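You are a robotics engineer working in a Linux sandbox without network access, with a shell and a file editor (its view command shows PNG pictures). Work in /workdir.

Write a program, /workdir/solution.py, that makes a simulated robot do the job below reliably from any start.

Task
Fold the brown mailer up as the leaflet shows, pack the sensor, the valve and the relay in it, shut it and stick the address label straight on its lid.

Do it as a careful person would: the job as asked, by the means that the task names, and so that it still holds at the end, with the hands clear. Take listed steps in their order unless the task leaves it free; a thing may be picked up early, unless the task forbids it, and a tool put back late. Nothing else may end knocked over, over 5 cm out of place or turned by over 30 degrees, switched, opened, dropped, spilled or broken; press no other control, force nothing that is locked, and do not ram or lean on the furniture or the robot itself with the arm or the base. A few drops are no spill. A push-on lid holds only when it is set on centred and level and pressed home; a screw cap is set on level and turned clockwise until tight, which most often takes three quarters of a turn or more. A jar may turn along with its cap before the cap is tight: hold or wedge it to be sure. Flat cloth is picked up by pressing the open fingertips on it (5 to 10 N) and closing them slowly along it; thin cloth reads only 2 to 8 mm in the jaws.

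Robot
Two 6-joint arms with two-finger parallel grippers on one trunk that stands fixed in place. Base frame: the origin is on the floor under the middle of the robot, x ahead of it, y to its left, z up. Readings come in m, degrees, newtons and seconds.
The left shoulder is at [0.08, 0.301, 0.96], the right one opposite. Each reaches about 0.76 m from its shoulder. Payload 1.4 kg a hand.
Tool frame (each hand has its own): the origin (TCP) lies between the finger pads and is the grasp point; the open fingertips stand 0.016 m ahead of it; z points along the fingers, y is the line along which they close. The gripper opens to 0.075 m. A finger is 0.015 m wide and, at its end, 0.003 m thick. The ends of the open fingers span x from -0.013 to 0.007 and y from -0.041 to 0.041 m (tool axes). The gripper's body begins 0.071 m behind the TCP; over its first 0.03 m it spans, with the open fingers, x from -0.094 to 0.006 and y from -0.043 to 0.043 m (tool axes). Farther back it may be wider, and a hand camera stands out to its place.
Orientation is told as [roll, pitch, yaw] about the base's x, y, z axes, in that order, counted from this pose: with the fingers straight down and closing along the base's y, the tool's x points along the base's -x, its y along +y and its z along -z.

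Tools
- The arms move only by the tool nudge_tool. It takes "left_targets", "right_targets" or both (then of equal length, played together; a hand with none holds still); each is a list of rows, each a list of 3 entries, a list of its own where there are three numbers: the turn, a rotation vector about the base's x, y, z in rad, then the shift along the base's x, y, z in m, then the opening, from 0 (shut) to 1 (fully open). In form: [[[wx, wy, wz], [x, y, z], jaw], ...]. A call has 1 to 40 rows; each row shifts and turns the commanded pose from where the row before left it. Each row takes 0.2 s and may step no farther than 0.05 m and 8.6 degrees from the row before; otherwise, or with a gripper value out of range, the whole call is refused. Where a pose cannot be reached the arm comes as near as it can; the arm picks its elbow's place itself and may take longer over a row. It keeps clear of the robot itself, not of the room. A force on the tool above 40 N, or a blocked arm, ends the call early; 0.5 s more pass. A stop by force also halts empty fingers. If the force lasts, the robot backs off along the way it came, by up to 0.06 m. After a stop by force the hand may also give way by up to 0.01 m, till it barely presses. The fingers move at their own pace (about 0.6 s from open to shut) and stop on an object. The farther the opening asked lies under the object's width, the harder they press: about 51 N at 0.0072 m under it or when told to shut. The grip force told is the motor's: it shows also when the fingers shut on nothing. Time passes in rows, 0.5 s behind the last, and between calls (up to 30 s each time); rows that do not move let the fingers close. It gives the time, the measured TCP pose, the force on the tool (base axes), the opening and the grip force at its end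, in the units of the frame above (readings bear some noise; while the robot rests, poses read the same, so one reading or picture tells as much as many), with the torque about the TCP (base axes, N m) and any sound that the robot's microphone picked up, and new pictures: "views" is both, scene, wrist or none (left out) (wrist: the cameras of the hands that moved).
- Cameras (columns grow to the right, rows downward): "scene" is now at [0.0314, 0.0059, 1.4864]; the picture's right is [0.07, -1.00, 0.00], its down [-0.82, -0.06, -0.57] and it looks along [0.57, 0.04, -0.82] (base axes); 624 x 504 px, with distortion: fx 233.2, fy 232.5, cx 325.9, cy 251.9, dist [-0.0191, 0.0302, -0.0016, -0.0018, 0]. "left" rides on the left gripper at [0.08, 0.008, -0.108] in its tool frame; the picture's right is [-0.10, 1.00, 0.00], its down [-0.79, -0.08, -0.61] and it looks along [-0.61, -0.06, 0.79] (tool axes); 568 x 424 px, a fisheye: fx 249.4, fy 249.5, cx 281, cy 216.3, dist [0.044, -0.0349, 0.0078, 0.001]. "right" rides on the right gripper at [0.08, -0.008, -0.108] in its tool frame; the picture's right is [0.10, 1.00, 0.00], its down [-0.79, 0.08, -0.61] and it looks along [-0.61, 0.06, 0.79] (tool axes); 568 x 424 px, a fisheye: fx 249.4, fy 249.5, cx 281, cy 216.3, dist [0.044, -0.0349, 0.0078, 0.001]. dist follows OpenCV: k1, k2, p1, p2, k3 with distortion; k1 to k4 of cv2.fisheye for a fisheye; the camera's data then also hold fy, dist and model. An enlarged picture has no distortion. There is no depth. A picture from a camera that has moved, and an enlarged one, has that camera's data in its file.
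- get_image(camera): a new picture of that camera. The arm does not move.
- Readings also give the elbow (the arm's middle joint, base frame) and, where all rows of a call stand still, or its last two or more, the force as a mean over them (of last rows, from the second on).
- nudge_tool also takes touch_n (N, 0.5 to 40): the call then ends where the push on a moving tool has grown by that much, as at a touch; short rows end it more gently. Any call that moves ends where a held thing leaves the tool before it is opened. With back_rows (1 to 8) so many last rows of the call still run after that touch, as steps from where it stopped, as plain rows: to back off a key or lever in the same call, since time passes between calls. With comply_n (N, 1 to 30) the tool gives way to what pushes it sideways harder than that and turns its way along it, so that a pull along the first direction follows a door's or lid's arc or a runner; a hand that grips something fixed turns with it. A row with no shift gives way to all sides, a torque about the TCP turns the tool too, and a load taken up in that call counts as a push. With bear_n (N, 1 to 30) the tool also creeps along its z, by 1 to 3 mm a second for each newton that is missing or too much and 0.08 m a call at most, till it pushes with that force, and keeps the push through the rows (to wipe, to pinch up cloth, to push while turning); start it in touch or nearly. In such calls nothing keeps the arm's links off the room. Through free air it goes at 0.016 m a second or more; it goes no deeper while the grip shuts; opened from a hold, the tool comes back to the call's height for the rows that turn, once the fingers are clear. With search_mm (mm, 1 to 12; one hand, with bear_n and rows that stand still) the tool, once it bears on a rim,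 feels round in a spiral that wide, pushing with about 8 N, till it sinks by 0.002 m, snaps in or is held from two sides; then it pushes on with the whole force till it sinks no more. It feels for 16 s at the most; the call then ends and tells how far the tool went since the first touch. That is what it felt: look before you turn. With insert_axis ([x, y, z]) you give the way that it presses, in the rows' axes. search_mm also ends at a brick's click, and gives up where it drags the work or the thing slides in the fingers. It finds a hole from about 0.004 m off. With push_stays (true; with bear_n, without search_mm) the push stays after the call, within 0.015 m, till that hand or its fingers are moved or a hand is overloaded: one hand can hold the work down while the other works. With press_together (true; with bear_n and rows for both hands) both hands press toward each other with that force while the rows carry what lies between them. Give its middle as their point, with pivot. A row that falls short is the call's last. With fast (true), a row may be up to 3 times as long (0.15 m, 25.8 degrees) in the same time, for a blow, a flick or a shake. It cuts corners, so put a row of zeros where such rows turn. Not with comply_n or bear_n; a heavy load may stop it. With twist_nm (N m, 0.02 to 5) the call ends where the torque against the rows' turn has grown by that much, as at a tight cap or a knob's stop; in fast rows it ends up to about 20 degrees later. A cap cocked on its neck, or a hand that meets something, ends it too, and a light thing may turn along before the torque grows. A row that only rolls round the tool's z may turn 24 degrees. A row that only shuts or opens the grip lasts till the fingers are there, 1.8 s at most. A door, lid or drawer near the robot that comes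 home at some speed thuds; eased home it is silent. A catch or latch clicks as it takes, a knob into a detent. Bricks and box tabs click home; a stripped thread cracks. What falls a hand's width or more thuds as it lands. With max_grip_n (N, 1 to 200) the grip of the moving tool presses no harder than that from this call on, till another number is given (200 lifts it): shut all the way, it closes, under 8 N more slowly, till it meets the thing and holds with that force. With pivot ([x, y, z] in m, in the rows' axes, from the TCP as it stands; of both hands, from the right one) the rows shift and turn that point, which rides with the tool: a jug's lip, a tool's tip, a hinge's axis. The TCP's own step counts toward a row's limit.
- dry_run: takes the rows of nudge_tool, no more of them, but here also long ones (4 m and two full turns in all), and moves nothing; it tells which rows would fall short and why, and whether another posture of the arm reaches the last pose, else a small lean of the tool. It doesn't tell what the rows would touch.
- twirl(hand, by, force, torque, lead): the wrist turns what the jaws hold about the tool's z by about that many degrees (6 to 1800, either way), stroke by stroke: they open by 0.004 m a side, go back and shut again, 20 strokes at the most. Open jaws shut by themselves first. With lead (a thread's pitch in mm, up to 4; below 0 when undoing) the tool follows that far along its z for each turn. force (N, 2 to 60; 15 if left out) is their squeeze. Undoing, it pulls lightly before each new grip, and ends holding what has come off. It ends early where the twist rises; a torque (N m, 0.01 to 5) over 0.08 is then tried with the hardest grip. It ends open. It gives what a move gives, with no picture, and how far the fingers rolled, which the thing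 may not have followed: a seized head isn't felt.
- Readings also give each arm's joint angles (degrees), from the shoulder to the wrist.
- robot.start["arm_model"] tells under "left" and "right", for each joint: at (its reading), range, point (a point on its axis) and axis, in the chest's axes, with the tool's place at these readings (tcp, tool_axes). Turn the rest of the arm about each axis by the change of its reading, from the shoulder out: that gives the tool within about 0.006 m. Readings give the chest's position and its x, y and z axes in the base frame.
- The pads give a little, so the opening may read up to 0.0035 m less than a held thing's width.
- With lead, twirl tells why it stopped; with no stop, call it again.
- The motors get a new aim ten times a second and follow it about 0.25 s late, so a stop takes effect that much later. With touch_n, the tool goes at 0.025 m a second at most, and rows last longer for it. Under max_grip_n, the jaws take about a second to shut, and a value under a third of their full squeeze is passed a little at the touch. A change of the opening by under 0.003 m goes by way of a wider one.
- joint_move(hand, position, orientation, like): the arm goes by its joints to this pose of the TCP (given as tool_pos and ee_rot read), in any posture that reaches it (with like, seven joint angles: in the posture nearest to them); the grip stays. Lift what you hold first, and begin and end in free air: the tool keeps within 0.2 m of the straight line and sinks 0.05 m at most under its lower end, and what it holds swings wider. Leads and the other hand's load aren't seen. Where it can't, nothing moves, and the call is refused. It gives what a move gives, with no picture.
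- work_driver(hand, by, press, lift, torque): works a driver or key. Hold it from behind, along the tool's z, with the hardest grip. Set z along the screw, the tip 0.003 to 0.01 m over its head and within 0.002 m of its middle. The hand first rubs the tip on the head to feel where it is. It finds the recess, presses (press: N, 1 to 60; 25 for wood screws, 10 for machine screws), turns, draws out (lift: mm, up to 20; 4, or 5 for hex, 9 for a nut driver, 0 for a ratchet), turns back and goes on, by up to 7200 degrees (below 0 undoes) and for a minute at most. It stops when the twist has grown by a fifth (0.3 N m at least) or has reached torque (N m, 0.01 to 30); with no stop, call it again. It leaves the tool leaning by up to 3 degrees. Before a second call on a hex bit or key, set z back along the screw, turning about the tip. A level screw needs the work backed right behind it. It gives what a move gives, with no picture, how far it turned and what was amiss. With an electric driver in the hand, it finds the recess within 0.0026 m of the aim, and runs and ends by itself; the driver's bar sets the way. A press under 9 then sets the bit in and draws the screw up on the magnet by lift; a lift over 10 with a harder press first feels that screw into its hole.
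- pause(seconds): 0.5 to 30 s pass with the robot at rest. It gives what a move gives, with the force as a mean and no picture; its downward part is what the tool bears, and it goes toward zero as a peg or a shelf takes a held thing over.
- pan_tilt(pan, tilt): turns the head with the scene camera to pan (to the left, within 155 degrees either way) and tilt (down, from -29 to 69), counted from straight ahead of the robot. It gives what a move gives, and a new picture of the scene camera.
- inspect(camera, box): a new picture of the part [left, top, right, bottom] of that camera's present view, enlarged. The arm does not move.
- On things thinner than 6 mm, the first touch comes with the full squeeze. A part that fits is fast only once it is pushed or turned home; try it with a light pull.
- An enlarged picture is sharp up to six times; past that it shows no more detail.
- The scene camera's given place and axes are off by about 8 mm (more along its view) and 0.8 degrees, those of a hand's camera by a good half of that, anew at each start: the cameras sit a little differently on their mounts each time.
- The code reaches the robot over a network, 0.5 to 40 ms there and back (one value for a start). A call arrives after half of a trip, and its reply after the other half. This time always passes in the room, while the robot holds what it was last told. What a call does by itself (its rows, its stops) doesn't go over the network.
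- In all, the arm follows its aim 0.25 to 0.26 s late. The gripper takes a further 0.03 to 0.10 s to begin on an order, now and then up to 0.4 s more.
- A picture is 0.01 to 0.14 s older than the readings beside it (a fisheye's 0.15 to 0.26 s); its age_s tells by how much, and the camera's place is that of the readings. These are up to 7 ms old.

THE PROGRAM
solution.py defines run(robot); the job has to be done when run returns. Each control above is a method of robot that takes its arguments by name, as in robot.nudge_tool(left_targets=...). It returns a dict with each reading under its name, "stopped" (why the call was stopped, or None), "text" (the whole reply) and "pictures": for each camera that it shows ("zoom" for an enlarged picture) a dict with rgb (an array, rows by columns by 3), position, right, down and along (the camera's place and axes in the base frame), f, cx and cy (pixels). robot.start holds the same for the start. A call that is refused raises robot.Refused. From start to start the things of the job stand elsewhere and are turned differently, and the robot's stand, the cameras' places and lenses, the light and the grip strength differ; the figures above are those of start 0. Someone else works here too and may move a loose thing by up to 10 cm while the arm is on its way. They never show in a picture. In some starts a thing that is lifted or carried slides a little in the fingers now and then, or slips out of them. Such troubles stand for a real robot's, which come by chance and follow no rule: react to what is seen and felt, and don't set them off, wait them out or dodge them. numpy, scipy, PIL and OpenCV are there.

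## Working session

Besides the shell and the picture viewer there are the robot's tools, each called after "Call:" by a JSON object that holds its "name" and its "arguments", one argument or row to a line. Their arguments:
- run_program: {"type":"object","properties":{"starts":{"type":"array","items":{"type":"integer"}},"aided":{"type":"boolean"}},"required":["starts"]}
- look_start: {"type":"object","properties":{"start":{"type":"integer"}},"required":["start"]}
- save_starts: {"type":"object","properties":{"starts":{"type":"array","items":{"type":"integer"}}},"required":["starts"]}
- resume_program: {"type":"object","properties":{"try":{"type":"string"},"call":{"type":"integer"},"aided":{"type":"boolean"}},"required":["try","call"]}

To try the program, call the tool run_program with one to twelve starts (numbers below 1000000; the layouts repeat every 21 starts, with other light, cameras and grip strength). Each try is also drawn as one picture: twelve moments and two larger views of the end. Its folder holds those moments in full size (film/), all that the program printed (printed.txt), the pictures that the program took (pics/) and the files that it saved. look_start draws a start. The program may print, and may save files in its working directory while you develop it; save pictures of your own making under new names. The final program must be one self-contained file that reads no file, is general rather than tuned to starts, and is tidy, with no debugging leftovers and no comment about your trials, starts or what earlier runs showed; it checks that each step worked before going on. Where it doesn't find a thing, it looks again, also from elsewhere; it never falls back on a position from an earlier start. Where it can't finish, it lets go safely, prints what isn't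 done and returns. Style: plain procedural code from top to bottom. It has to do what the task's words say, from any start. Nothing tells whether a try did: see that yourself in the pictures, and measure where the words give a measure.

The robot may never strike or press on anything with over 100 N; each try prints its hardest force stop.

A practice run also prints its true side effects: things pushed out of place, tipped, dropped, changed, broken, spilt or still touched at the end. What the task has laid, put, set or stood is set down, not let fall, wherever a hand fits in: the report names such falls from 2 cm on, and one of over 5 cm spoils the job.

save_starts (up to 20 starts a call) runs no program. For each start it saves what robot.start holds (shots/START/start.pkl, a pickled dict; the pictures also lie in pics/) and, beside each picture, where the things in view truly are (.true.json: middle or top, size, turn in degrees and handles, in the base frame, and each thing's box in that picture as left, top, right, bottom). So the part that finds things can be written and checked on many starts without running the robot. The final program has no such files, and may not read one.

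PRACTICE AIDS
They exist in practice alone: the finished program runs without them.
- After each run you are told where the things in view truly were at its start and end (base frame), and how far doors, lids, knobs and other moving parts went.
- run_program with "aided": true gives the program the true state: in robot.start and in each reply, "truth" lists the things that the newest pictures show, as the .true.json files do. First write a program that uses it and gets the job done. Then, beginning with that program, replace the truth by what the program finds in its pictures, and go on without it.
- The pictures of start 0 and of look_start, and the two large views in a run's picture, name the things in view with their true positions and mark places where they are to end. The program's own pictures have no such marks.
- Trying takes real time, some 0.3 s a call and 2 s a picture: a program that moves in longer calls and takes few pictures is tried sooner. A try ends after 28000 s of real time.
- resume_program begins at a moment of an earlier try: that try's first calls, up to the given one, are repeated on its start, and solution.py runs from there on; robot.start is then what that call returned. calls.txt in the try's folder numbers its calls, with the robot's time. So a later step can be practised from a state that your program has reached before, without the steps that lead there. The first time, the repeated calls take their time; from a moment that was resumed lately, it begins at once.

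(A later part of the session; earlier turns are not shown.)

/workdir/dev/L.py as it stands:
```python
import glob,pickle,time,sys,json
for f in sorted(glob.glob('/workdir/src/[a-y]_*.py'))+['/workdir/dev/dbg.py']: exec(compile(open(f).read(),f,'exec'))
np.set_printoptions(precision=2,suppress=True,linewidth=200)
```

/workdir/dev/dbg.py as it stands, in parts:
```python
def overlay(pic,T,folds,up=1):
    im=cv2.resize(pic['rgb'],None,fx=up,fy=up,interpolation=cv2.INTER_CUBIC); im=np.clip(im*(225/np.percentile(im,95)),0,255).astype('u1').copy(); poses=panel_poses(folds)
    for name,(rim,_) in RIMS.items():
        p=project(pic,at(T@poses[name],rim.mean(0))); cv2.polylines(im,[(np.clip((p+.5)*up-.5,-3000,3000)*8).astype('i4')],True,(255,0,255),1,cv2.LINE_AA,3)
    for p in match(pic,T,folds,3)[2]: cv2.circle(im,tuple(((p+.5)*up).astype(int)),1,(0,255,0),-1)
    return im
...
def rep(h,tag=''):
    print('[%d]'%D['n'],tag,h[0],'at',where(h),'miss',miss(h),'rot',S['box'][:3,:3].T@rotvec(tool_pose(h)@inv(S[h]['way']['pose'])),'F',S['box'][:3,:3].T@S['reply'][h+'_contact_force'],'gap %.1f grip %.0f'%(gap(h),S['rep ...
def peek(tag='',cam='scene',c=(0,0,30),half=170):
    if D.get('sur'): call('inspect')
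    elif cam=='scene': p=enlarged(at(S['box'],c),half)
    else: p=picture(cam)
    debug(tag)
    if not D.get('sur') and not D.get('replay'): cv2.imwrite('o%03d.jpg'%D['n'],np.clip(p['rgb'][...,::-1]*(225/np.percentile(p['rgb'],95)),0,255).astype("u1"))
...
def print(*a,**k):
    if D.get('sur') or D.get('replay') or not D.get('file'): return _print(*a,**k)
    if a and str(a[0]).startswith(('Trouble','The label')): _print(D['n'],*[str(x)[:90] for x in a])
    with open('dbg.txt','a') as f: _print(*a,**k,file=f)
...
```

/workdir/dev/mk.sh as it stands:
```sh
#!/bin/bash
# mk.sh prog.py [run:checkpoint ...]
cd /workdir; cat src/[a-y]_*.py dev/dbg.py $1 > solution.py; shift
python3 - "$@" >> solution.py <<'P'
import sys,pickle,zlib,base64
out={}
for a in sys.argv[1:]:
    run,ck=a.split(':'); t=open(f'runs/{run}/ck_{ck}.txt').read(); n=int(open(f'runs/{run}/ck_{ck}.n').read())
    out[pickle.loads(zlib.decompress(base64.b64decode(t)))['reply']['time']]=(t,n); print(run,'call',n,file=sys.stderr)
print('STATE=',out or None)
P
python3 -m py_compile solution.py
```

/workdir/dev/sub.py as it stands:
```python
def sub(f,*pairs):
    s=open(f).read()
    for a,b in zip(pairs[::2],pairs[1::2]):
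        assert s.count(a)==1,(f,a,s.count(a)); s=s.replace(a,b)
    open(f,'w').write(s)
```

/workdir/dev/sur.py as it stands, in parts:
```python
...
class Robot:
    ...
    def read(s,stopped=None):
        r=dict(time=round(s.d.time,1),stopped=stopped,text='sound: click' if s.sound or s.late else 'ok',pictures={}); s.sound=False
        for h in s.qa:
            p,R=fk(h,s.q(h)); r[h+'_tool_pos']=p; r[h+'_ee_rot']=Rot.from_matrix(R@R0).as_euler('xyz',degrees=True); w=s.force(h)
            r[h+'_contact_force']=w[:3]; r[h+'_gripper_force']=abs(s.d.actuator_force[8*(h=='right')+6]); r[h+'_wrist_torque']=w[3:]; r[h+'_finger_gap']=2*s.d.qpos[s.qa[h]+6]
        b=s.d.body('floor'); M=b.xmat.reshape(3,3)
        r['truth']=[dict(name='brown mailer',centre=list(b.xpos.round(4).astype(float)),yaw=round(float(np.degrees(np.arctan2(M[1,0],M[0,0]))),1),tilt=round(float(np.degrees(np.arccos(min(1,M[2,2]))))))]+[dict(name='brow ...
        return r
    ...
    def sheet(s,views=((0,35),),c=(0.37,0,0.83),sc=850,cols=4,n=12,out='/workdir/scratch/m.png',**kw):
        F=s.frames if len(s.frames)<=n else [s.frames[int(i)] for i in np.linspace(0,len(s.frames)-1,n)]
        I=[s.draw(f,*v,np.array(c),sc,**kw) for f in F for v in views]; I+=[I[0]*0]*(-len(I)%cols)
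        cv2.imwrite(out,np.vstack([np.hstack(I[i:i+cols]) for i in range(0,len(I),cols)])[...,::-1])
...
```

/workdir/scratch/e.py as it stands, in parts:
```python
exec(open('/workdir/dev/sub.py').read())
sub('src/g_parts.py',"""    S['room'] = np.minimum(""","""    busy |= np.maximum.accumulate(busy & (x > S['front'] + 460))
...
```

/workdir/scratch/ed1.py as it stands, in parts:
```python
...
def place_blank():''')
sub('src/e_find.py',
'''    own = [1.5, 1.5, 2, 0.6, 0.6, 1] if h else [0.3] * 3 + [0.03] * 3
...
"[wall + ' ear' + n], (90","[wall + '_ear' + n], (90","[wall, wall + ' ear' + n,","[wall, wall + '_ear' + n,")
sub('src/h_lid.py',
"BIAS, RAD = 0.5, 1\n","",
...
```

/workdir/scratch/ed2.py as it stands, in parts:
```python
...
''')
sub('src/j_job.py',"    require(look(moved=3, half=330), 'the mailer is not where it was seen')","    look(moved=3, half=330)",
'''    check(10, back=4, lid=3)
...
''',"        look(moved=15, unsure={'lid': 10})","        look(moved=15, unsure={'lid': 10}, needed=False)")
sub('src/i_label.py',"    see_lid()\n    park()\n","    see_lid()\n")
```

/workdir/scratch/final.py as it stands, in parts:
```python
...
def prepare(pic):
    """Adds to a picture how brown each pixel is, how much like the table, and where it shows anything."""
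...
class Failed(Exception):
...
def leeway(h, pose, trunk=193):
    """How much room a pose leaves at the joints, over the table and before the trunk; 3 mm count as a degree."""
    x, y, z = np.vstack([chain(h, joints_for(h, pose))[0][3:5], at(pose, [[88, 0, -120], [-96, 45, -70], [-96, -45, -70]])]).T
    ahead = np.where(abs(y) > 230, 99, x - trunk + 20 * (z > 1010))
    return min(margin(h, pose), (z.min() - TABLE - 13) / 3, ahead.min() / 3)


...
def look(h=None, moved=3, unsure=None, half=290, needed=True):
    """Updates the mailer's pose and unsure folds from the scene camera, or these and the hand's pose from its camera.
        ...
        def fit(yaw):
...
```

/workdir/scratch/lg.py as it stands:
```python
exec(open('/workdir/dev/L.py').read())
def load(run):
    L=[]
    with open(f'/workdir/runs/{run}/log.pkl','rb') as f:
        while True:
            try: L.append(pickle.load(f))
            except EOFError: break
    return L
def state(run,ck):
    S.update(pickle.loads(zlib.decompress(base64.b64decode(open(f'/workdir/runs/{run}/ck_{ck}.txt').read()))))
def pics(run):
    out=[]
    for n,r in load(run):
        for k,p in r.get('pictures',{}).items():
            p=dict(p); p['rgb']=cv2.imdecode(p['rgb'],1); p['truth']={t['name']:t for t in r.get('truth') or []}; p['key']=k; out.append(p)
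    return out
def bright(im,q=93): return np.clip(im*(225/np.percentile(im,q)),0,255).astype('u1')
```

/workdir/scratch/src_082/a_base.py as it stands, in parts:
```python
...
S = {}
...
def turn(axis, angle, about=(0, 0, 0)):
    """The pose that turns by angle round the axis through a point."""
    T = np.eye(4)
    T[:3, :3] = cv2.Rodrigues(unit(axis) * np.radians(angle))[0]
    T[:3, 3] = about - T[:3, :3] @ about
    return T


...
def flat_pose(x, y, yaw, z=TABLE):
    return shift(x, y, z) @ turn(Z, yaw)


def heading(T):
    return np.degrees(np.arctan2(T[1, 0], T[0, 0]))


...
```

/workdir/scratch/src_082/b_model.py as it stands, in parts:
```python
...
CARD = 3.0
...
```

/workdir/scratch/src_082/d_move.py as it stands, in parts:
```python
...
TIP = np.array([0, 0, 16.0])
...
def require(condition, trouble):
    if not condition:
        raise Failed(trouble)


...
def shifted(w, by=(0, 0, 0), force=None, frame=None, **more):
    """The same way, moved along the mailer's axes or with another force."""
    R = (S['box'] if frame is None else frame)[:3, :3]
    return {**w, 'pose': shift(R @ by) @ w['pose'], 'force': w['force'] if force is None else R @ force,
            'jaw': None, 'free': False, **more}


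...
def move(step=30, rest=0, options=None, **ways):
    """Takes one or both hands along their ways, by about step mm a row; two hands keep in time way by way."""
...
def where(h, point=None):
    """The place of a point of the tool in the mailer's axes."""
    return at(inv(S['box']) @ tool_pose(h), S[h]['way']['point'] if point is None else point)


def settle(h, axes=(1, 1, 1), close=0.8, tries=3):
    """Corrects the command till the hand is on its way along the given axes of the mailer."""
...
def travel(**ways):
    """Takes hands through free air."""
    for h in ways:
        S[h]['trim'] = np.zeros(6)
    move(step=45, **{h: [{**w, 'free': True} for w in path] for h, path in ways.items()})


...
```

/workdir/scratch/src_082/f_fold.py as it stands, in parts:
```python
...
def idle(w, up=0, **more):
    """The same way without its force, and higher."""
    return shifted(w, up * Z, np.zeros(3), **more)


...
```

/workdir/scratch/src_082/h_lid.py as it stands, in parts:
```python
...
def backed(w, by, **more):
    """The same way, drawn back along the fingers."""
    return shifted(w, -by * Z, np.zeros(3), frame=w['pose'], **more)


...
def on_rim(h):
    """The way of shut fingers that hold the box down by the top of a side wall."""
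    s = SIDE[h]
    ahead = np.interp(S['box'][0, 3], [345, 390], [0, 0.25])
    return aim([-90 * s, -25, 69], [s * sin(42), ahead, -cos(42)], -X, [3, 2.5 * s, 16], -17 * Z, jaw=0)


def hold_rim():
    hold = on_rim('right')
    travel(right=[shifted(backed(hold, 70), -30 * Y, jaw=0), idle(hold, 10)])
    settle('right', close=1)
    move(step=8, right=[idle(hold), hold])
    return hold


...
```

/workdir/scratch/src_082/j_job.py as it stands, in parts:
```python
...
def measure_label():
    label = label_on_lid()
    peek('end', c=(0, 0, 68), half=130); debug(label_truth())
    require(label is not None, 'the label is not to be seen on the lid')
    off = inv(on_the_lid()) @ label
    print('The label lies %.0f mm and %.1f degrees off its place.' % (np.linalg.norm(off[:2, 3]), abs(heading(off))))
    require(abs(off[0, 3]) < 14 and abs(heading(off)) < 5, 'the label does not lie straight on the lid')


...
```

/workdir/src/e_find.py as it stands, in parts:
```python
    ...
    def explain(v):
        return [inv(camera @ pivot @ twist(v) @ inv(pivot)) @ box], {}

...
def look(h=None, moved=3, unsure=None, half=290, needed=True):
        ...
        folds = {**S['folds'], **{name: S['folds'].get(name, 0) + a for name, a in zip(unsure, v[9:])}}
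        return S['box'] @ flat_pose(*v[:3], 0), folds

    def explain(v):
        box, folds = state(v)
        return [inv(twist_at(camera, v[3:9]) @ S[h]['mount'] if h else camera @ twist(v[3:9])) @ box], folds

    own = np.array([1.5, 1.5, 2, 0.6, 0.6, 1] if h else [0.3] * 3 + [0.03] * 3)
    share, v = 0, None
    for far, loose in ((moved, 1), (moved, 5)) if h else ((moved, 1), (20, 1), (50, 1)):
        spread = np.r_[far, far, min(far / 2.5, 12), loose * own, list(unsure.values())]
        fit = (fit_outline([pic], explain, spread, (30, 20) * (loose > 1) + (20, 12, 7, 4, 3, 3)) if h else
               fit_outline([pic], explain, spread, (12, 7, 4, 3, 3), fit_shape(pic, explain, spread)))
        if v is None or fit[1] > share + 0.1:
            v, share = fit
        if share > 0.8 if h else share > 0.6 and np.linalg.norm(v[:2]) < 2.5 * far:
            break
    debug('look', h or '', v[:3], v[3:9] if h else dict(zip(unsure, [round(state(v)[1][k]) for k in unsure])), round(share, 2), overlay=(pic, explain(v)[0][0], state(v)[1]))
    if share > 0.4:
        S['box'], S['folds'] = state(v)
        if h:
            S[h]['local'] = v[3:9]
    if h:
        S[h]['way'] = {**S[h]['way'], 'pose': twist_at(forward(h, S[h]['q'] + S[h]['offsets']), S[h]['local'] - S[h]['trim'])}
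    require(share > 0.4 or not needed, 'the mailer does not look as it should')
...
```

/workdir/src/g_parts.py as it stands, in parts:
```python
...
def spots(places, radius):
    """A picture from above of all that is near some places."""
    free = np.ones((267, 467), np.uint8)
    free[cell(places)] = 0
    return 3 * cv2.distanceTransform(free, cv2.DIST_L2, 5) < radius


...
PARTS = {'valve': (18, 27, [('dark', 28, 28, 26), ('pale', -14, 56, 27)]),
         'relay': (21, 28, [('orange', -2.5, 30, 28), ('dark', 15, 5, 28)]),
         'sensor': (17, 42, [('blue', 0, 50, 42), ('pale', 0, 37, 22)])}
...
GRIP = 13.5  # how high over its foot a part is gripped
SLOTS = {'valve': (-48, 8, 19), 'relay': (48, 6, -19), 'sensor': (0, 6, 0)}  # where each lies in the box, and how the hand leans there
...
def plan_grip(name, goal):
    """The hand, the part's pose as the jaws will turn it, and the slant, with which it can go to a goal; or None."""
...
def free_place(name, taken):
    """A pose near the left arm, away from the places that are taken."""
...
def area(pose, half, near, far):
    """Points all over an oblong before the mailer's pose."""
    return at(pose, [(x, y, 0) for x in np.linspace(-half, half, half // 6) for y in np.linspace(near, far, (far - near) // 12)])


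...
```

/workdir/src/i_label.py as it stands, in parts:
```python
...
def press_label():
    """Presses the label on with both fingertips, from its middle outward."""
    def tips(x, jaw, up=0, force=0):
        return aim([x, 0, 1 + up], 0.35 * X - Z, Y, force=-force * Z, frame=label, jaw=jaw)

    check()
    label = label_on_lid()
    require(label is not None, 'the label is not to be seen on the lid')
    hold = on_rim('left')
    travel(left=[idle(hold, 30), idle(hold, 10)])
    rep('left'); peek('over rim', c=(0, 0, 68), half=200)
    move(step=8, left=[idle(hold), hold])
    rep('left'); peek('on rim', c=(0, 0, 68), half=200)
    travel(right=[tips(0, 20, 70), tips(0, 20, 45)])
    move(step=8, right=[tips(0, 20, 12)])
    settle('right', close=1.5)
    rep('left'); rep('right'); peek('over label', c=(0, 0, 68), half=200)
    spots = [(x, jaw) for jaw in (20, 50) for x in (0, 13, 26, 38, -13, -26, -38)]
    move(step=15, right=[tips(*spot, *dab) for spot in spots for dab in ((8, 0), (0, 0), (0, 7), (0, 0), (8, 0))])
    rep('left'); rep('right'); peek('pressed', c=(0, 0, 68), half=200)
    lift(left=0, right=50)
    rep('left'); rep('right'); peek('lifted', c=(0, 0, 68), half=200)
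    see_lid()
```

```bash
cd /workdir && cat > scratch/ed.py <<'E'
exec(open('/workdir/dev/sub.py').read())
sub('src/i_label.py',
"""    hold = on_rim('left')
    travel(left=[idle(hold, 30), idle(hold, 10)])
    rep('left'); peek('over rim', c=(0, 0, 68), half=200)
    move(step=8, left=[idle(hold), hold])
""","""    hold_rim('left')
""")
sub('src/h_lid.py',
"""def hold_rim():
    hold = on_rim('right')
    travel(right=[shifted(backed(hold, 70), -30 * Y, jaw=0), idle(hold, 10)])
    settle('right', close=1)
    move(step=8, right=[idle(hold), hold])
    return hold
""","""def hold_rim(h='right'):
    hold = on_rim(h)
    travel(**{h: [shifted(backed(hold, 70), -30 * Y, jaw=0), idle(hold, 10)]})
    settle(h, close=1)
    move(step=8, **{h: [idle(hold), hold]})
    rep(h, 'rim')
    require(where(h)[2] > 40, 'the fingers have slipped off the rim')
    return hold
""")
E
python3 scratch/ed.py; cat > scratch/t.py <<'E'
exec(open('/workdir/scratch/lg.py').read())
state('083_start309',12); print(S['front'],S['edge'])
for name in PARTS:
  for x,y,yaw in ((446,349,180),(446,345,90),(560,349,180),(560,345,130),(620,345,90),(335,300,0),(335,340,70)):
    S['parts'][name]=flat_pose(x,y,yaw)
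    sx, sy, lean = SLOTS[name]
    goal = S['box'] @ flat_pose(sx, sy, 90, CARD + abs(lean) / 5) @ turn(X, lean, GRIP * Z)
    p=plan_grip(name,goal); q=None
    if p is None: q=plan_grip(name,free_place(name,spots(area(S['box'], 170, -130, 400), 60)))
    print(name,x,y,yaw,p and (p[0],round(heading(p[1])),p[2]),q and (q[0],round(heading(q[1])),q[2]))
  S['parts'][name]=S['box']
# height of the right hand whenever it held the rim
for s in (309,297,294,298):
    state(f'083_start{s}',17); zs=[]
    n0=int(open(f'/workdir/runs/083_start{s}/ck_16.n').read()); n1=int(open(f'/workdir/runs/083_start{s}/ck_18.n').read())
    for n,r in load(f'083_start{s}')[n0:n1]:
        if 'right_tool_pos' in r: S['reply']=r; w=where('right',TIP); zs.append((round(w[0]),round(w[2])))
    print(s,[z for z in zs if z[1]<75][::3])
E
python3 scratch/t.py; dev/mk.sh dev/e32.py
```

```text
298 374
valve 446 349 180 ('left', -12, 35) None
valve 446 345 90 ('left', 90, 35) None
valve 560 349 180 None None
valve 560 345 130 None None
valve 620 345 90 ('left', 66, 40) None
valve 335 300 0 ('left', 0, 35) None
valve 335 340 70 ('left', 70, 35) None
relay 446 349 180 ('left', -12, 35) None
relay 446 345 90 ('left', 90, 35) None
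relay 560 349 180 None ('left', 90, 40)
relay 560 345 130 None ('left', 40, 50)
relay 620 345 90 ('left', 66, 40) None
relay 335 300 0 ('left', 0, 35) None
relay 335 340 70 ('left', 70, 35) None
sensor 446 349 180 ('left', -12, 35) None
sensor 446 345 90 ('left', 90, 35) None
sensor 560 349 180 None None
sensor 560 345 130 None None
sensor 620 345 90 ('left', 66, 40) None
sensor 335 300 0 ('left', 0, 35) None
sensor 335 340 70 ('left', 70, 35) None
309 [(100, 69), (100, 69), (99, 69), (98, 69), (89, 68), (89, 68), (89, 67), (89, 67), (89, 67), (89, 69)]
297 [(102, 69), (102, 68), (101, 67), (101, 68), (90, 68), (90, 68), (89, 68), (90, 68), (90, 67), (89, 67), (90, 67), (89, 67)]
294 [(97, 67), (96, 66), (96, 67), (95, 67), (90, 67), (90, 67), (90, 67), (90, 66), (90, 66), (90, 65)]
298 [(103, 68), (101, 68), (101, 68), (101, 67), (90, 66), (90, 66), (90, 66), (89, 65), (89, 65), (89, 65), (89, 64), (90, 65)]
```

```bash
cd /workdir && cat > scratch/ed.py <<'E'
exec(open('/workdir/dev/sub.py').read())
sub('src/j_job.py',
"""    require(abs(off[0, 3]) < 14 and abs(heading(off)) < 5,""","""    require(all(abs(off[:2, 3]) < (14, 33)) and abs(heading(off)) < 5,""")
E
python3 scratch/ed.py; cat > scratch/t.py <<'E'
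exec(open('/workdir/scratch/lg.py').read())
def ld(run,n):
    f=glob.glob(f'/workdir/runs/{run}/pics/{n:03d}_*.png')[0]
    p=json.load(open(f[:-4]+'.json')); p['rgb']=cv2.imread(f)[...,::-1].copy(); return prepare(p)
import os; os.chdir('/tmp')
state('083_start297',19); print(S['box'][:3,3],heading(S['box']))
def enlarged(*a): return ld('082_start297',603)
look(moved=8,needed=False); print(S['box'][:3,3],heading(S['box']))
for r in (309,297,294,298):
    state(f'083_start{r}',19); hold=on_rim('left')
    print([round(leeway('left',w['pose'])) for w in (shifted(backed(hold, 70), -30 * Y, jaw=0), idle(hold, 10),hold)])
E
python3 scratch/t.py; python3 dev/final.py && cp solution.py scratch/final_084.py && rm -rf scratch/src_084 && cp -r src scratch/src_084 && python3 -c "import solution"
```

```text
[405.52 -22.2  740.  ] -93.19033202804042
[0] look  [30.84  3.83 -1.78] {} 0.51
[407.62 -53.21 740.  ] -94.9654777568051
[14, 29, 29]
[13, 28, 28]
[8, 24, 24]
[1, 17, 17]
2402 lines; long: []
```

```bash
cd /workdir && for s in 309 297 294 298; do grep "look  " runs/083_start$s/dbg.txt | tail -7 | sed 's/|.*box/| box/' | cut -c1-100; done; cat > scratch/t.py <<'E'
exec(open('/workdir/scratch/lg.py').read())
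def ld(run,n):
    f=glob.glob(f'/workdir/runs/{run}/pics/{n:03d}_*.png')[0]
    p=json.load(open(f[:-4]+'.json')); p['rgb']=cv2.imread(f)[...,::-1].copy(); return prepare(p)
import os; os.chdir('/tmp')
state('083_start297',19); print(S['box'][:3,3],heading(S['box']),S['folds'])
def enlarged(*a): return ld('082_start297',603)
_f=fit_outline; I=[]
def fit_outline(pics,explain,spread,reaches,start=0):
    r=_f(pics,explain,spread,reaches,start); print(start[:3],r[0][:3],r[1]); e=explain(r[0]); I.append(overlay(pics[0],e[0][0],e[1],2)[380:820,520:1100]); return r
look(moved=8,needed=False); sheet(I)
E
python3 scratch/t.py
```

```text
[406] look  [ 1.7 -2.4 -1.1] {'lid': 0, 'wingL': 93, 'wingR': 92} 0.77 | box[0. 0. 1.] y-1 t0
[424] look  [ -9.6 -11.2  -1.9] {'back': 87, 'lid': 27, 'tuck': 56} 0.82 | box[-11.  -9.   1.] y-2 t
[460] look  [ 1.9  1.9 -0.3] {} 0.78 | box[0. 4. 1.] y-0 t0
[473] look  [ 1.2  0.7 -0.2] {} 0.83 | box[-0.  3.  1.] y0 t0
[490] look  [0.1 0.  0. ] {} 0.83 | box[-1.  2.  1.] y0 t0
[508] look  [ 0.6 -0.2 -0.1] {} 0.83 | box[-1.  2.  1.] y0 t0
[534] look  [ 1.9  0.5 -0.4] {} 0.74 | box[1. 3. 1.] y-1 t0
[419] look  [ 0.6 -2.  -0.3] {'lid': 0, 'wingL': 92, 'wingR': 92} 0.75 | box[ 2. -2.  1.] y-1 t0
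[439] look  [-11.3 -13.3  -2.1] {'back': 88, 'lid': 27, 'tuck': 56} 0.81 | box[-10. -13.   1.] y-2 t
[478] look  [-1.   2.   0.8] {} 0.83 | box[0. 2. 1.] y1 t0
[491] look  [ 0.3  0.1 -0.2] {} 0.79 | box[ 2. -0.  1.] y-0 t0
[507] look  [-0.1 -0.   0. ] {} 0.79 | box[ 2. -0.  1.] y0 t0
[525] look  [ 0.2 -1.3  0.1] {} 0.79 | box[ 2. -2.  1.] y0 t0
[550] look  [ 1.  -0.  -0.3] {} 0.62 | box[ 3. -0.  1.] y-1 t0
[350] look  [ 0.  -0.8  0.1] {'lid': 1, 'wingL': 93, 'wingR': 92} 0.78 | box[12. -2.  1.] y-1 t0
[369] look  [-7.1 -9.6  2.2] {'back': 89, 'lid': 28, 'tuck': 56} 0.88 | box[  4. -10.   1.] y1 t0
[405] look  [-0.7  0.1  0.1] {} 0.83 | box[10. -1.  1.] y-2 t0
[418] look  [-0.6 -1.6  0. ] {} 0.86 | box[10. -2.  1.] y-1 t0
[434] look  [-0.1  0.   0.1] {} 0.9 | box[11. -1.  1.] y-1 t0
[452] look  [-1.3 -1.8 -0.2] {} 0.86 | box[10. -3.  1.] y-2 t0
[478] look  [-0.2 -0.8 -0.5] {} 0.78 | box[11. -2.  1.] y-2 t0
[426] look  [-0.3 -2.7  0.8] {'lid': 0, 'wingL': 93, 'wingR': 92} 0.72 | box[-0. -6.  1.] y-0 t0
[446] look  [-11.2 -19.4   0.6] {'back': 85, 'lid': 30, 'tuck': 56} 0.82 | box[-12. -22.   1.] y-0 t
[486] look  [-0.4 -4.9 -0.1] {} 0.82 | box[-1. -8.  1.] y-1 t0
[499] look  [ 1.8 -7.  -0.7] {} 0.83 | box[  1. -10.   1.] y-2 t0
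[515] look  [-0.   0.2 -0.1] {} 0.82 | box[-1. -3.  1.] y-1 t0
[533] look  [-1.1 -4.1 -0.5] {} 0.83 | Rwalltop=94 Router=90 Lwalltop=88 Rinner=85 Rlidwing=91 Loute
[558] look  [  4.4 -12.2  -1.8] {} 0.81 | box[  4. -16.   1.] y-2 t0
[405.52 -22.2  740.  ] -93.19033202804042 {'back_earL': np.float64(95.02800714036489), 'front': np.float64(89.5), 'front_earL': np.float64(93.0), 'front_earR': np.float64(91.5), 'back_earR': np.float64(95.044204212469), 'lid': np.float64(90.43482934970012), 'outerL': 90, 'floor': 0, 'back': np.float64(90.57004305477791), 'topL': 90, 'innerL': 90, 'outerR': 90, 'topR': 90, 'innerR': 90, 'wingL': np.float64(91.54541897531637), 'wingR': np.float64(92.17600614492528), 'tuck': np.float64(84.998715749073)}
[29.92  6.   -1.6 ] [30.84  3.83 -1.78] 0.5124378109452736
[72.4  5.  -2. ] [72.57  2.43 -1.71] 0.5898123324396782
[75.  6. -3.] [72.57  2.43 -1.72] 0.5871313672922251
[0] look  [30.84  3.83 -1.78] {} 0.51
```

View /workdir/scratch/m.png

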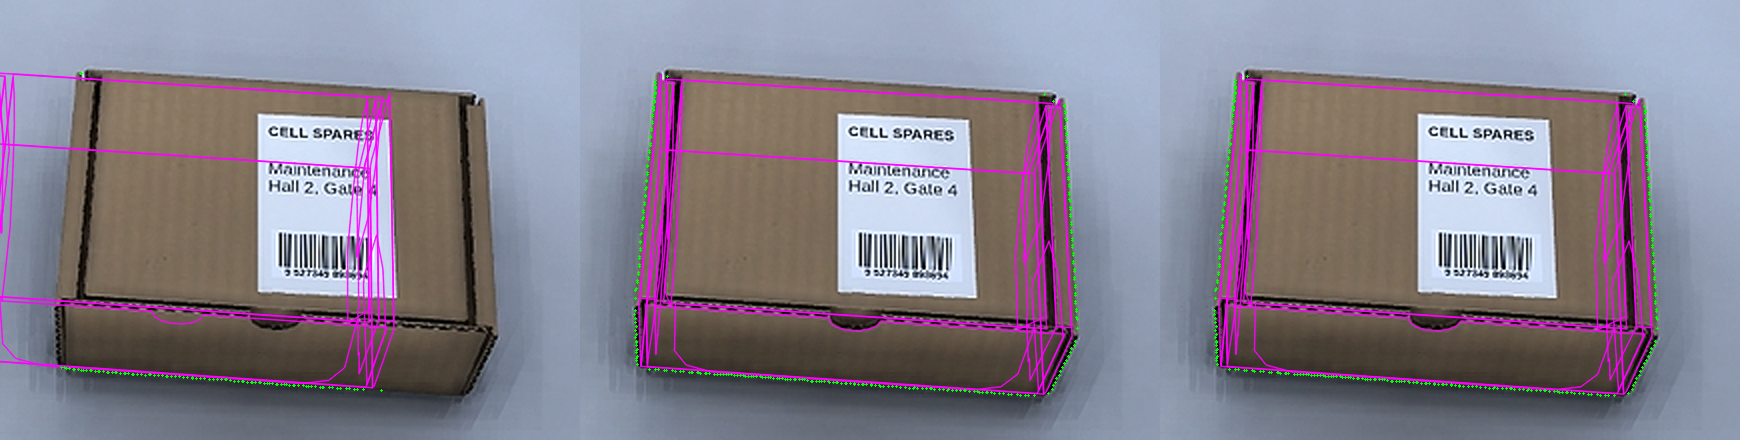

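```bash
cd /workdir && cat > scratch/ed.py <<'E'
exec(open('/workdir/dev/sub.py').read())
sub('src/e_find.py',
"""    share, v = 0, None
""","""    share, v, strained = 0, None, True
""",
"""        if v is None or fit[1] > share + 0.1:
            v, share = fit
        if share > 0.8 if h else share > 0.6 and np.linalg.norm(v[:2]) < 2.5 * far:
""","""        if fit[1] > share + (-0.05 if strained else 0.1):
            v, share = fit
        strained = not h and np.linalg.norm(v[:2]) > 3 * far
        if share > (0.8 if h else 0.6) and not strained:
""")
E
python3 scratch/ed.py; python3 scratch/t.py | tail -1; python3 dev/final.py && cp solution.py scratch/final_084.py && rm -rf scratch/src_084 && cp -r src scratch/src_084 && python3 -c "import solution"; grep -h "look  " runs/083_start*/dbg.txt | sed 's/|.*//' | awk -F'[][]' '{split($4,a," "); if (a[1]^2+a[2]^2>81) print}' | cut -c1-110 | head -30
```

```text
[0] look  [72.57  2.43 -1.72] {} 0.59
2403 lines; long: []
[369] look  [-7.1 -9.6  2.2] {'back': 89, 'lid': 28, 'tuck': 56} 0.88 
[75] look  [33.5 -5.7 14.9] {} 0.96 
[81] look  [23.3  1.8 10.7] {} 0.98 
[87] look  [29.5 15.6 16.1] {} 0.99 
[93] look  [18.7 11.8  7.8] {} 0.98 
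[99] look  [ 8.9 11.9  1.7] {} 0.97 
[439] look  [-11.3 -13.3  -2.1] {'back': 88, 'lid': 27, 'tuck': 56} 0.81 
[92] look  [12.1  4.4  2.2] {} 0.98 
[446] look  [-11.2 -19.4   0.6] {'back': 85, 'lid': 30, 'tuck': 56} 0.82 
[558] look  [  4.4 -12.2  -1.8] {} 0.81 
[62] look  [13.5  0.5  2.1] {} 0.98 
[424] look  [ -9.6 -11.2  -1.9] {'back': 87, 'lid': 27, 'tuck': 56} 0.82 
```

Call:
{"name": "run_program", "arguments": {
  "starts": [316,320,322,323,326,328,329,332,334,330,318,319]
}}

```text
start 316: the program ran to its end; ended at 928 s after 478 calls; force stops 0; side effects: none; picture: runs/084_start316/film.png
truly, at the start (base frame, m): brown mailer middle [0.411, 0.009, 0.741], turned -79.0 degrees; sensor middle [0.532, 0.277, 0.748], turned 169.0 degrees; brown mailer inside top [0.415, 0.01, 0.743], turned -79.0 degrees; valve middle [0.412, 0.402, 0.749], turned -170.0 degrees; relay middle [0.496, 0.401, 0.75], turned -95.0 degrees; address label middle [0.513, -0.358, 0.815], turned -112.0 degrees; label feeder middle [0.548, -0.372, 0.777], turned -112.0 degrees; brown mailer right inner wall middle [0.447, -0.185, 0.741], turned to 0.0 degrees (shut 90.0, open 0.0); brown mailer right front ear middle [0.343, -0.122, 0.741], turned to -0.0 degrees (shut 90.0, open 0.0); brown mailer right wall top middle [0.44, -0.15, 0.741], turned to 0.0 degrees (shut 90.0, open 0.0); brown mailer right outer wall middle [0.434, -0.115, 0.741], turned to -0.0 degrees (shut 90.0, open 0.0); brown mailer left inner wall middle [0.375, 0.203, 0.741], turned to 0.0 degrees (shut 90.0, open 0.0)
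truly, at the end (base frame, m): brown mailer middle [0.405, -0.015, 0.741], turned -97.0 degrees; address label middle [0.402, -0.039, 0.806], turned -97.0 degrees; label feeder middle [0.548, -0.372, 0.777], turned -112.0 degrees; brown mailer right wall top middle [0.395, -0.105, 0.807], turned to 87.6 degrees (shut 90.0, open 0.0); brown mailer right outer wall middle [0.394, -0.108, 0.774], turned to 89.6 degrees (shut 90.0, open 0.0); brown mailer right inner wall middle [0.395, -0.101, 0.775], turned to 91.7 degrees (shut 90.0, open 0.0); brown mailer right lid wing middle [0.399, -0.097, 0.78], turned to 90.7 degrees (shut 90.0, open 0.0); brown mailer left wall top middle [0.416, 0.075, 0.807], turned to 87.7 degrees (shut 90.0, open 0.0); brown mailer left outer wall middle [0.416, 0.078, 0.774], turned to 89.6 degrees (shut 90.0, open 0.0); brown mailer left inner wall middle [0.415, 0.071, 0.775], turned to 91.6 degrees (shut 90.0, open 0.0); brown mailer left lid wing middle [0.418, 0.066, 0.78], turned to 89.4 degrees (shut 90.0, open 0.0); brown mailer lid middle [0.408, -0.015, 0.804], turned to 93.4 degrees (shut 90.0, open 0.0); brown mailer front wall middle [0.347, -0.008, 0.774], turned to 91.1 degrees (shut 90.0, open 0.0); brown mailer tuck flap middle [0.35, -0.009, 0.773], turned to 86.0 degrees (shut 90.0, open 0.0)
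truly, parts that move: brown mailer right inner wall turns from 90 (shut) to 0 (open) degrees: 0 at the start, 0 to 113.3 on the way, 91.7 at the end; brown mailer right front ear turns from 90 (shut) to 0 (open) degrees: -0 at the start, -78.8 to 172 on the way, 89.5 at the end; brown mailer right wall top turns from 90 (shut) to 0 (open) degrees: 0 at the start, 0 to 90 on the way, 87.6 at the end; brown mailer right outer wall turns from 90 (shut) to 0 (open) degrees: -0 at the start, -0 to 90.4 on the way, 89.6 at the end; brown mailer left inner wall turns from 90 (shut) to 0 (open) degrees: 0 at the start, 0 to 110 on the way, 91.6 at the end; brown mailer left outer wall turns from 90 (shut) to 0 (open) degrees: -0 at the start, -0 to 90.4 on the way, 89.6 at the end; brown mailer front wall turns from 90 (shut) to 0 (open) degrees: 0 at the start, 0 to 161.8 on the way, 91.1 at the end; brown mailer left front ear turns from 90 (shut) to 0 (open) degrees: -0 at the start, -78.8 to 172 on the way, 89.5 at the end
The label lies 6 mm and 0.3 degrees off its place.
The mailer is folded, packed, shut and labelled.

start 320: the program ran to its end; ended at 994 s after 522 calls; force stops 0; side effects: none; picture: runs/084_start320/film.png
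truly, at the start (base frame, m): brown mailer middle [0.375, -0.156, 0.741], turned -58.0 degrees; sensor middle [0.358, 0.171, 0.748], turned 119.0 degrees; brown mailer inside top [0.378, -0.154, 0.743], turned -58.0 degrees; valve middle [0.507, 0.277, 0.749], turned -22.0 degrees; relay middle [0.504, 0.167, 0.75], turned 134.0 degrees; address label middle [0.546, -0.409, 0.815], turned -54.0 degrees; brown mailer front wall middle [0.297, -0.204, 0.741], turned to 0.0 degrees (shut 90.0, open 0.0); brown mailer right front ear middle [0.36, -0.302, 0.741], turned to -0.0 degrees (shut 90.0, open 0.0); brown mailer right outer wall middle [0.441, -0.263, 0.741], turned to -0.0 degrees (shut 90.0, open 0.0); brown mailer left front ear middle [0.237, -0.105, 0.741], turned to -0.0 degrees (shut 90.0, open 0.0); brown mailer right wall top middle [0.46, -0.293, 0.741], turned to 0.0 degrees (shut 90.0, open 0.0); brown mailer back wall middle [0.452, -0.107, 0.741], turned to -0.0 degrees (shut 90.0, open 0.0); brown mailer left outer wall middle [0.308, -0.049, 0.741], turned to -0.0 degrees (shut 90.0, open 0.0); brown mailer right back ear middle [0.513, -0.207, 0.741], turned to 0.0 degrees (shut 90.0, open 0.0); brown mailer right inner wall middle [0.479, -0.323, 0.741], turned to 0.0 degrees (shut 90.0, open 0.0); brown mailer left wall top middle [0.289, -0.019, 0.741], turned to 0.0 degrees (shut 90.0, open 0.0)
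truly, at the end (base frame, m): brown mailer middle [0.411, -0.02, 0.741], turned -93.0 degrees; address label middle [0.409, -0.04, 0.806], turned -91.0 degrees; brown mailer right wall top middle [0.407, -0.11, 0.807], turned to 87.9 degrees (shut 90.0, open 0.0); label feeder middle [0.576, -0.387, 0.777], turned -54.0 degrees; brown mailer right outer wall middle [0.407, -0.113, 0.774], turned to 89.6 degrees (shut 90.0, open 0.0); brown mailer right inner wall middle [0.407, -0.106, 0.775], turned to 91.5 degrees (shut 90.0, open 0.0); brown mailer right lid wing middle [0.412, -0.102, 0.78], turned to 91.0 degrees (shut 90.0, open 0.0); brown mailer right back ear middle [0.441, -0.111, 0.774], turned to 89.5 degrees (shut 90.0, open 0.0); brown mailer left wall top middle [0.415, 0.07, 0.807], turned to 87.8 degrees (shut 90.0, open 0.0); brown mailer left outer wall middle [0.415, 0.074, 0.774], turned to 89.6 degrees (shut 90.0, open 0.0); brown mailer left inner wall middle [0.415, 0.066, 0.775], turned to 91.6 degrees (shut 90.0, open 0.0); brown mailer left lid wing middle [0.419, 0.062, 0.78], turned to 89.2 degrees (shut 90.0, open 0.0); brown mailer left back ear middle [0.449, 0.069, 0.774], turned to 89.8 degrees (shut 90.0, open 0.0); brown mailer front wall middle [0.353, -0.017, 0.774], turned to 91.1 degrees (shut 90.0, open 0.0); brown mailer tuck flap middle [0.356, -0.018, 0.773], turned to 84.9 degrees (shut 90.0, open 0.0); brown mailer lid middle [0.415, -0.02, 0.804], turned to 94.4 degrees (shut 90.0, open 0.0)
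truly, parts that move: brown mailer front wall turns from 90 (shut) to 0 (open) degrees: 0 at the start, 0 to 161.8 on the way, 91.1 at the end; brown mailer right front ear turns from 90 (shut) to 0 (open) degrees: -0 at the start, -78.8 to 172 on the way, 89.5 at the end; brown mailer right outer wall turns from 90 (shut) to 0 (open) degrees: -0 at the start, -0 to 90.4 on the way, 89.6 at the end; brown mailer left front ear turns from 90 (shut) to 0 (open) degrees: -0 at the start, -78.8 to 172 on the way, 89.5 at the end; brown mailer right wall top turns from 90 (shut) to 0 (open) degrees: 0 at the start, 0 to 91 on the way, 87.9 at the end; brown mailer back wall turns from 90 (shut) to 0 (open) degrees: -0 at the start, -0.4 to 91.2 on the way, 87.9 at the end; brown mailer left outer wall turns from 90 (shut) to 0 (open) degrees: -0 at the start, -0 to 90.4 on the way, 89.6 at the end; brown mailer right back ear turns from 90 (shut) to 0 (open) degrees: 0 at the start, 0 to 172 on the way, 89.5 at the end
The label lies 3 mm and 1.0 degrees off its place.
The mailer is folded, packed, shut and labelled.

start 322: the program ran to its end; ended at 920 s after 482 calls; force stops 0; side effects: none; picture: runs/084_start322/film.png
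truly, at the start (base frame, m): brown mailer middle [0.338, -0.001, 0.741], turned -98.0 degrees; sensor middle [0.521, 0.182, 0.748], turned -88.0 degrees; brown mailer inside top [0.342, -0.001, 0.743], turned -98.0 degrees; valve middle [0.513, 0.368, 0.749], turned 58.0 degrees; relay middle [0.464, 0.457, 0.75], turned -83.0 degrees; address label middle [0.506, -0.354, 0.815], turned -60.0 degrees; brown mailer left inner wall middle [0.366, 0.194, 0.741], turned to 0.0 degrees (shut 90.0, open 0.0); brown mailer right outer wall middle [0.321, -0.126, 0.741], turned to -0.0 degrees (shut 90.0, open 0.0); brown mailer left wall top middle [0.361, 0.159, 0.741], turned to 0.0 degrees (shut 90.0, open 0.0); brown mailer right wall top middle [0.315, -0.161, 0.741], turned to 0.0 degrees (shut 90.0, open 0.0); brown mailer right front ear middle [0.233, -0.103, 0.741], turned to -0.0 degrees (shut 90.0, open 0.0); brown mailer left outer wall middle [0.356, 0.124, 0.741], turned to -0.0 degrees (shut 90.0, open 0.0); brown mailer right back ear middle [0.411, -0.129, 0.741], turned to 0.0 degrees (shut 90.0, open 0.0); brown mailer left front ear middle [0.265, 0.127, 0.741], turned to -0.0 degrees (shut 90.0, open 0.0); brown mailer front wall middle [0.248, 0.012, 0.741], turned to 0.0 degrees (shut 90.0, open 0.0); brown mailer right inner wall middle [0.31, -0.196, 0.741], turned to 0.0 degrees (shut 90.0, open 0.0)
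truly, at the end (base frame, m): brown mailer middle [0.404, 0.006, 0.741], turned -90.0 degrees; address label middle [0.407, -0.015, 0.806], turned -90.0 degrees; label feeder middle [0.539, -0.335, 0.777], turned -60.0 degrees; brown mailer left wall top middle [0.405, 0.096, 0.807], turned to 88.2 degrees (shut 90.0, open 0.0); brown mailer right wall top middle [0.404, -0.085, 0.807], turned to 88.3 degrees (shut 90.0, open 0.0); brown mailer left outer wall middle [0.405, 0.099, 0.774], turned to 89.6 degrees (shut 90.0, open 0.0); brown mailer right outer wall middle [0.404, -0.088, 0.774], turned to 89.6 degrees (shut 90.0, open 0.0); brown mailer left inner wall middle [0.405, 0.092, 0.775], turned to 91.1 degrees (shut 90.0, open 0.0); brown mailer right inner wall middle [0.404, -0.081, 0.775], turned to 91.0 degrees (shut 90.0, open 0.0); brown mailer left lid wing middle [0.409, 0.087, 0.78], turned to 91.0 degrees (shut 90.0, open 0.0); brown mailer right lid wing middle [0.408, -0.076, 0.78], turned to 90.8 degrees (shut 90.0, open 0.0); brown mailer left back ear middle [0.439, 0.095, 0.774], turned to 89.8 degrees (shut 90.0, open 0.0); brown mailer right back ear middle [0.438, -0.085, 0.774], turned to 89.5 degrees (shut 90.0, open 0.0); brown mailer front wall middle [0.346, 0.006, 0.774], turned to 91.1 degrees (shut 90.0, open 0.0); brown mailer tuck flap middle [0.35, 0.006, 0.773], turned to 84.9 degrees (shut 90.0, open 0.0); brown mailer lid middle [0.408, 0.006, 0.804], turned to 94.4 degrees (shut 90.0, open 0.0)
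truly, parts that move: brown mailer left inner wall turns from 90 (shut) to 0 (open) degrees: 0 at the start, 0 to 106.8 on the way, 91.1 at the end; brown mailer right outer wall turns from 90 (shut) to 0 (open) degrees: -0 at the start, -0 to 90.4 on the way, 89.6 at the end; brown mailer left wall top turns from 90 (shut) to 0 (open) degrees: 0 at the start, 0 to 90.5 on the way, 88.2 at the end; brown mailer right wall top turns from 90 (shut) to 0 (open) degrees: 0 at the start, 0 to 99 on the way, 88.3 at the end; brown mailer right front ear turns from 90 (shut) to 0 (open) degrees: -0 at the start, -78.4 to 172 on the way, 89.5 at the end; brown mailer left outer wall turns from 90 (shut) to 0 (open) degrees: -0 at the start, -0 to 90.4 on the way, 89.6 at the end; brown mailer right back ear turns from 90 (shut) to 0 (open) degrees: 0 at the start, 0 to 172 on the way, 89.5 at the end; brown mailer left front ear turns from 90 (shut) to 0 (open) degrees: -0 at the start, -78.4 to 172 on the way, 89.5 at the end
The label lies 3 mm and 0.0 degrees off its place.
The mailer is folded, packed, shut and labelled.

start 323: the program ran to its end; ended at 998 s after 529 calls; force stops 0; side effects: none; picture: runs/084_start323/film.png
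truly, at the start (base frame, m): brown mailer middle [0.453, -0.067, 0.741], turned -68.0 degrees; sensor middle [0.482, 0.248, 0.748], turned 136.0 degrees; brown mailer inside top [0.457, -0.065, 0.743], turned -68.0 degrees; valve middle [0.578, 0.277, 0.749], turned -152.0 degrees; relay middle [0.592, 0.194, 0.75], turned 34.0 degrees; address label middle [0.413, -0.461, 0.815], turned -59.0 degrees; brown mailer front wall middle [0.369, -0.101, 0.741], turned to 0.0 degrees (shut 90.0, open 0.0); brown mailer left front ear middle [0.326, 0.007, 0.741], turned to -0.0 degrees (shut 90.0, open 0.0); brown mailer right front ear middle [0.414, -0.208, 0.741], turned to -0.0 degrees (shut 90.0, open 0.0); brown mailer left outer wall middle [0.406, 0.05, 0.741], turned to -0.0 degrees (shut 90.0, open 0.0); brown mailer right outer wall middle [0.501, -0.183, 0.741], turned to -0.0 degrees (shut 90.0, open 0.0); brown mailer left wall top middle [0.392, 0.083, 0.741], turned to 0.0 degrees (shut 90.0, open 0.0); brown mailer right wall top middle [0.514, -0.217, 0.741], turned to 0.0 degrees (shut 90.0, open 0.0); brown mailer left inner wall middle [0.379, 0.116, 0.741], turned to 0.0 degrees (shut 90.0, open 0.0); brown mailer back wall middle [0.538, -0.032, 0.741], turned to -0.0 degrees (shut 90.0, open 0.0); brown mailer right inner wall middle [0.528, -0.249, 0.741], turned to 0.0 degrees (shut 90.0, open 0.0)
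truly, at the end (base frame, m): brown mailer middle [0.407, -0.021, 0.741], turned -92.0 degrees; address label middle [0.41, -0.044, 0.806], turned -91.0 degrees; label feeder middle [0.445, -0.442, 0.777], turned -59.0 degrees; brown mailer right wall top middle [0.404, -0.111, 0.807], turned to 88.3 degrees (shut 90.0, open 0.0); brown mailer right outer wall middle [0.404, -0.114, 0.774], turned to 89.6 degrees (shut 90.0, open 0.0); brown mailer right inner wall middle [0.404, -0.107, 0.775], turned to 91.1 degrees (shut 90.0, open 0.0); brown mailer right lid wing middle [0.408, -0.102, 0.78], turned to 90.8 degrees (shut 90.0, open 0.0); brown mailer left wall top middle [0.411, 0.07, 0.807], turned to 87.4 degrees (shut 90.0, open 0.0); brown mailer left outer wall middle [0.411, 0.073, 0.774], turned to 89.6 degrees (shut 90.0, open 0.0); brown mailer left inner wall middle [0.411, 0.066, 0.775], turned to 91.9 degrees (shut 90.0, open 0.0); brown mailer left lid wing middle [0.414, 0.061, 0.78], turned to 90.5 degrees (shut 90.0, open 0.0); brown mailer front wall middle [0.349, -0.018, 0.774], turned to 91.1 degrees (shut 90.0, open 0.0); brown mailer tuck flap middle [0.352, -0.019, 0.773], turned to 85.8 degrees (shut 90.0, open 0.0); brown mailer lid middle [0.411, -0.021, 0.804], turned to 93.6 degrees (shut 90.0, open 0.0)
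truly, parts that move: brown mailer front wall turns from 90 (shut) to 0 (open) degrees: 0 at the start, 0 to 161.8 on the way, 91.1 at the end; brown mailer left front ear turns from 90 (shut) to 0 (open) degrees: -0 at the start, -78.8 to 172 on the way, 89.5 at the end; brown mailer right front ear turns from 90 (shut) to 0 (open) degrees: -0 at the start, -78.8 to 172 on the way, 89.5 at the end; brown mailer left outer wall turns from 90 (shut) to 0 (open) degrees: -0 at the start, -0 to 90.4 on the way, 89.6 at the end; brown mailer right outer wall turns from 90 (shut) to 0 (open) degrees: -0 at the start, -0 to 90.4 on the way, 89.6 at the end; brown mailer left wall top turns from 90 (shut) to 0 (open) degrees: 0 at the start, 0 to 99.2 on the way, 87.4 at the end; brown mailer right wall top turns from 90 (shut) to 0 (open) degrees: 0 at the start, 0 to 90.5 on the way, 88.3 at the end; brown mailer left inner wall turns from 90 (shut) to 0 (open) degrees: 0 at the start, 0 to 108.9 on the way, 91.9 at the end
The label lies 6 mm and 1.4 degrees off its place.
The mailer is folded, packed, shut and labelled.

start 326: the program ran to its end; ended at 958 s after 515 calls; force stops 0; side effects: none; picture: runs/084_start326/film.png
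truly, at the start (base frame, m): brown mailer middle [0.368, -0.007, 0.741], turned -88.0 degrees; sensor middle [0.412, 0.376, 0.748], turned -161.0 degrees; brown mailer inside top [0.372, -0.007, 0.743], turned -88.0 degrees; valve middle [0.42, 0.253, 0.749], turned 160.0 degrees; relay middle [0.67, 0.129, 0.75], turned -123.0 degrees; address label middle [0.506, -0.389, 0.815], turned -113.0 degrees; brown mailer left inner wall middle [0.36, 0.19, 0.741], turned to 0.0 degrees (shut 90.0, open 0.0); brown mailer left wall top middle [0.361, 0.154, 0.741], turned to 0.0 degrees (shut 90.0, open 0.0); brown mailer left outer wall middle [0.363, 0.118, 0.741], turned to -0.0 degrees (shut 90.0, open 0.0); brown mailer left front ear middle [0.273, 0.105, 0.741], turned to -0.0 degrees (shut 90.0, open 0.0); brown mailer left back ear middle [0.454, 0.113, 0.741], turned to 0.0 degrees (shut 90.0, open 0.0); brown mailer front wall middle [0.277, -0.011, 0.741], turned to 0.0 degrees (shut 90.0, open 0.0); brown mailer right front ear middle [0.283, -0.127, 0.741], turned to -0.0 degrees (shut 90.0, open 0.0); brown mailer right outer wall middle [0.374, -0.133, 0.741], turned to -0.0 degrees (shut 90.0, open 0.0); brown mailer right wall top middle [0.375, -0.169, 0.741], turned to 0.0 degrees (shut 90.0, open 0.0); brown mailer left lid wing middle [0.546, 0.106, 0.741], turned to 0.0 degrees (shut 90.0, open 0.0)
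truly, at the end (base frame, m): brown mailer middle [0.415, -0.017, 0.741], turned -93.0 degrees; address label middle [0.417, -0.044, 0.806], turned -91.0 degrees; label feeder middle [0.54, -0.405, 0.777], turned -113.0 degrees; brown mailer right wall top middle [0.41, -0.107, 0.807], turned to 88.7 degrees (shut 90.0, open 0.0); brown mailer right outer wall middle [0.41, -0.11, 0.774], turned to 89.6 degrees (shut 90.0, open 0.0); brown mailer right inner wall middle [0.41, -0.103, 0.775], turned to 90.7 degrees (shut 90.0, open 0.0); brown mailer right lid wing middle [0.414, -0.099, 0.78], turned to 90.9 degrees (shut 90.0, open 0.0); brown mailer left wall top middle [0.42, 0.073, 0.807], turned to 88.5 degrees (shut 90.0, open 0.0); brown mailer left outer wall middle [0.421, 0.076, 0.774], turned to 89.6 degrees (shut 90.0, open 0.0); brown mailer left inner wall middle [0.42, 0.069, 0.775], turned to 90.9 degrees (shut 90.0, open 0.0); brown mailer left lid wing middle [0.424, 0.064, 0.78], turned to 91.3 degrees (shut 90.0, open 0.0); brown mailer front wall middle [0.357, -0.014, 0.774], turned to 91.1 degrees (shut 90.0, open 0.0); brown mailer tuck flap middle [0.36, -0.014, 0.773], turned to 85.5 degrees (shut 90.0, open 0.0); brown mailer lid middle [0.418, -0.017, 0.804], turned to 93.8 degrees (shut 90.0, open 0.0)
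truly, parts that move: brown mailer left inner wall turns from 90 (shut) to 0 (open) degrees: 0 at the start, 0 to 107.7 on the way, 90.9 at the end; brown mailer left wall top turns from 90 (shut) to 0 (open) degrees: 0 at the start, 0 to 97.8 on the way, 88.5 at the end; brown mailer left outer wall turns from 90 (shut) to 0 (open) degrees: -0 at the start, -0 to 90.4 on the way, 89.6 at the end; brown mailer left front ear turns from 90 (shut) to 0 (open) degrees: -0 at the start, -78.8 to 172 on the way, 89.5 at the end; brown mailer left back ear turns from 90 (shut) to 0 (open) degrees: 0 at the start, 0 to 172 on the way, 89.8 at the end; brown mailer front wall turns from 90 (shut) to 0 (open) degrees: 0 at the start, 0 to 161.8 on the way, 91.1 at the end; brown mailer right front ear turns from 90 (shut) to 0 (open) degrees: -0 at the start, -78.8 to 172 on the way, 89.5 at the end; brown mailer right outer wall turns from 90 (shut) to 0 (open) degrees: -0 at the start, -0 to 90.4 on the way, 89.6 at the end
The label lies 9 mm and 2.2 degrees off its place.
The mailer is folded, packed, shut and labelled.

start 328: the program ran to its end; ended at 993 s after 537 calls; force stops 0; side effects: none; picture: runs/084_start328/film.png
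truly, at the start (base frame, m): brown mailer middle [0.437, -0.119, 0.741], turned -72.0 degrees; sensor middle [0.412, 0.259, 0.748], turned -90.0 degrees; brown mailer inside top [0.441, -0.118, 0.743], turned -72.0 degrees; valve middle [0.555, 0.149, 0.749], turned 92.0 degrees; relay middle [0.506, 0.235, 0.75], turned -4.0 degrees; address label middle [0.588, -0.373, 0.815], turned -112.0 degrees; brown mailer left inner wall middle [0.378, 0.069, 0.741], turned to 0.0 degrees (shut 90.0, open 0.0); brown mailer left wall top middle [0.388, 0.035, 0.741], turned to 0.0 degrees (shut 90.0, open 0.0); brown mailer left outer wall middle [0.399, 0.001, 0.741], turned to -0.0 degrees (shut 90.0, open 0.0); brown mailer left front ear middle [0.316, -0.035, 0.741], turned to -0.0 degrees (shut 90.0, open 0.0); brown mailer left back ear middle [0.488, 0.019, 0.741], turned to 0.0 degrees (shut 90.0, open 0.0); brown mailer front wall middle [0.351, -0.146, 0.741], turned to 0.0 degrees (shut 90.0, open 0.0); brown mailer left lid wing middle [0.579, 0.038, 0.741], turned to 0.0 degrees (shut 90.0, open 0.0); brown mailer back wall middle [0.525, -0.091, 0.741], turned to -0.0 degrees (shut 90.0, open 0.0); brown mailer right front ear middle [0.387, -0.257, 0.741], turned to -0.0 degrees (shut 90.0, open 0.0); brown mailer right inner wall middle [0.497, -0.307, 0.741], turned to 0.0 degrees (shut 90.0, open 0.0)
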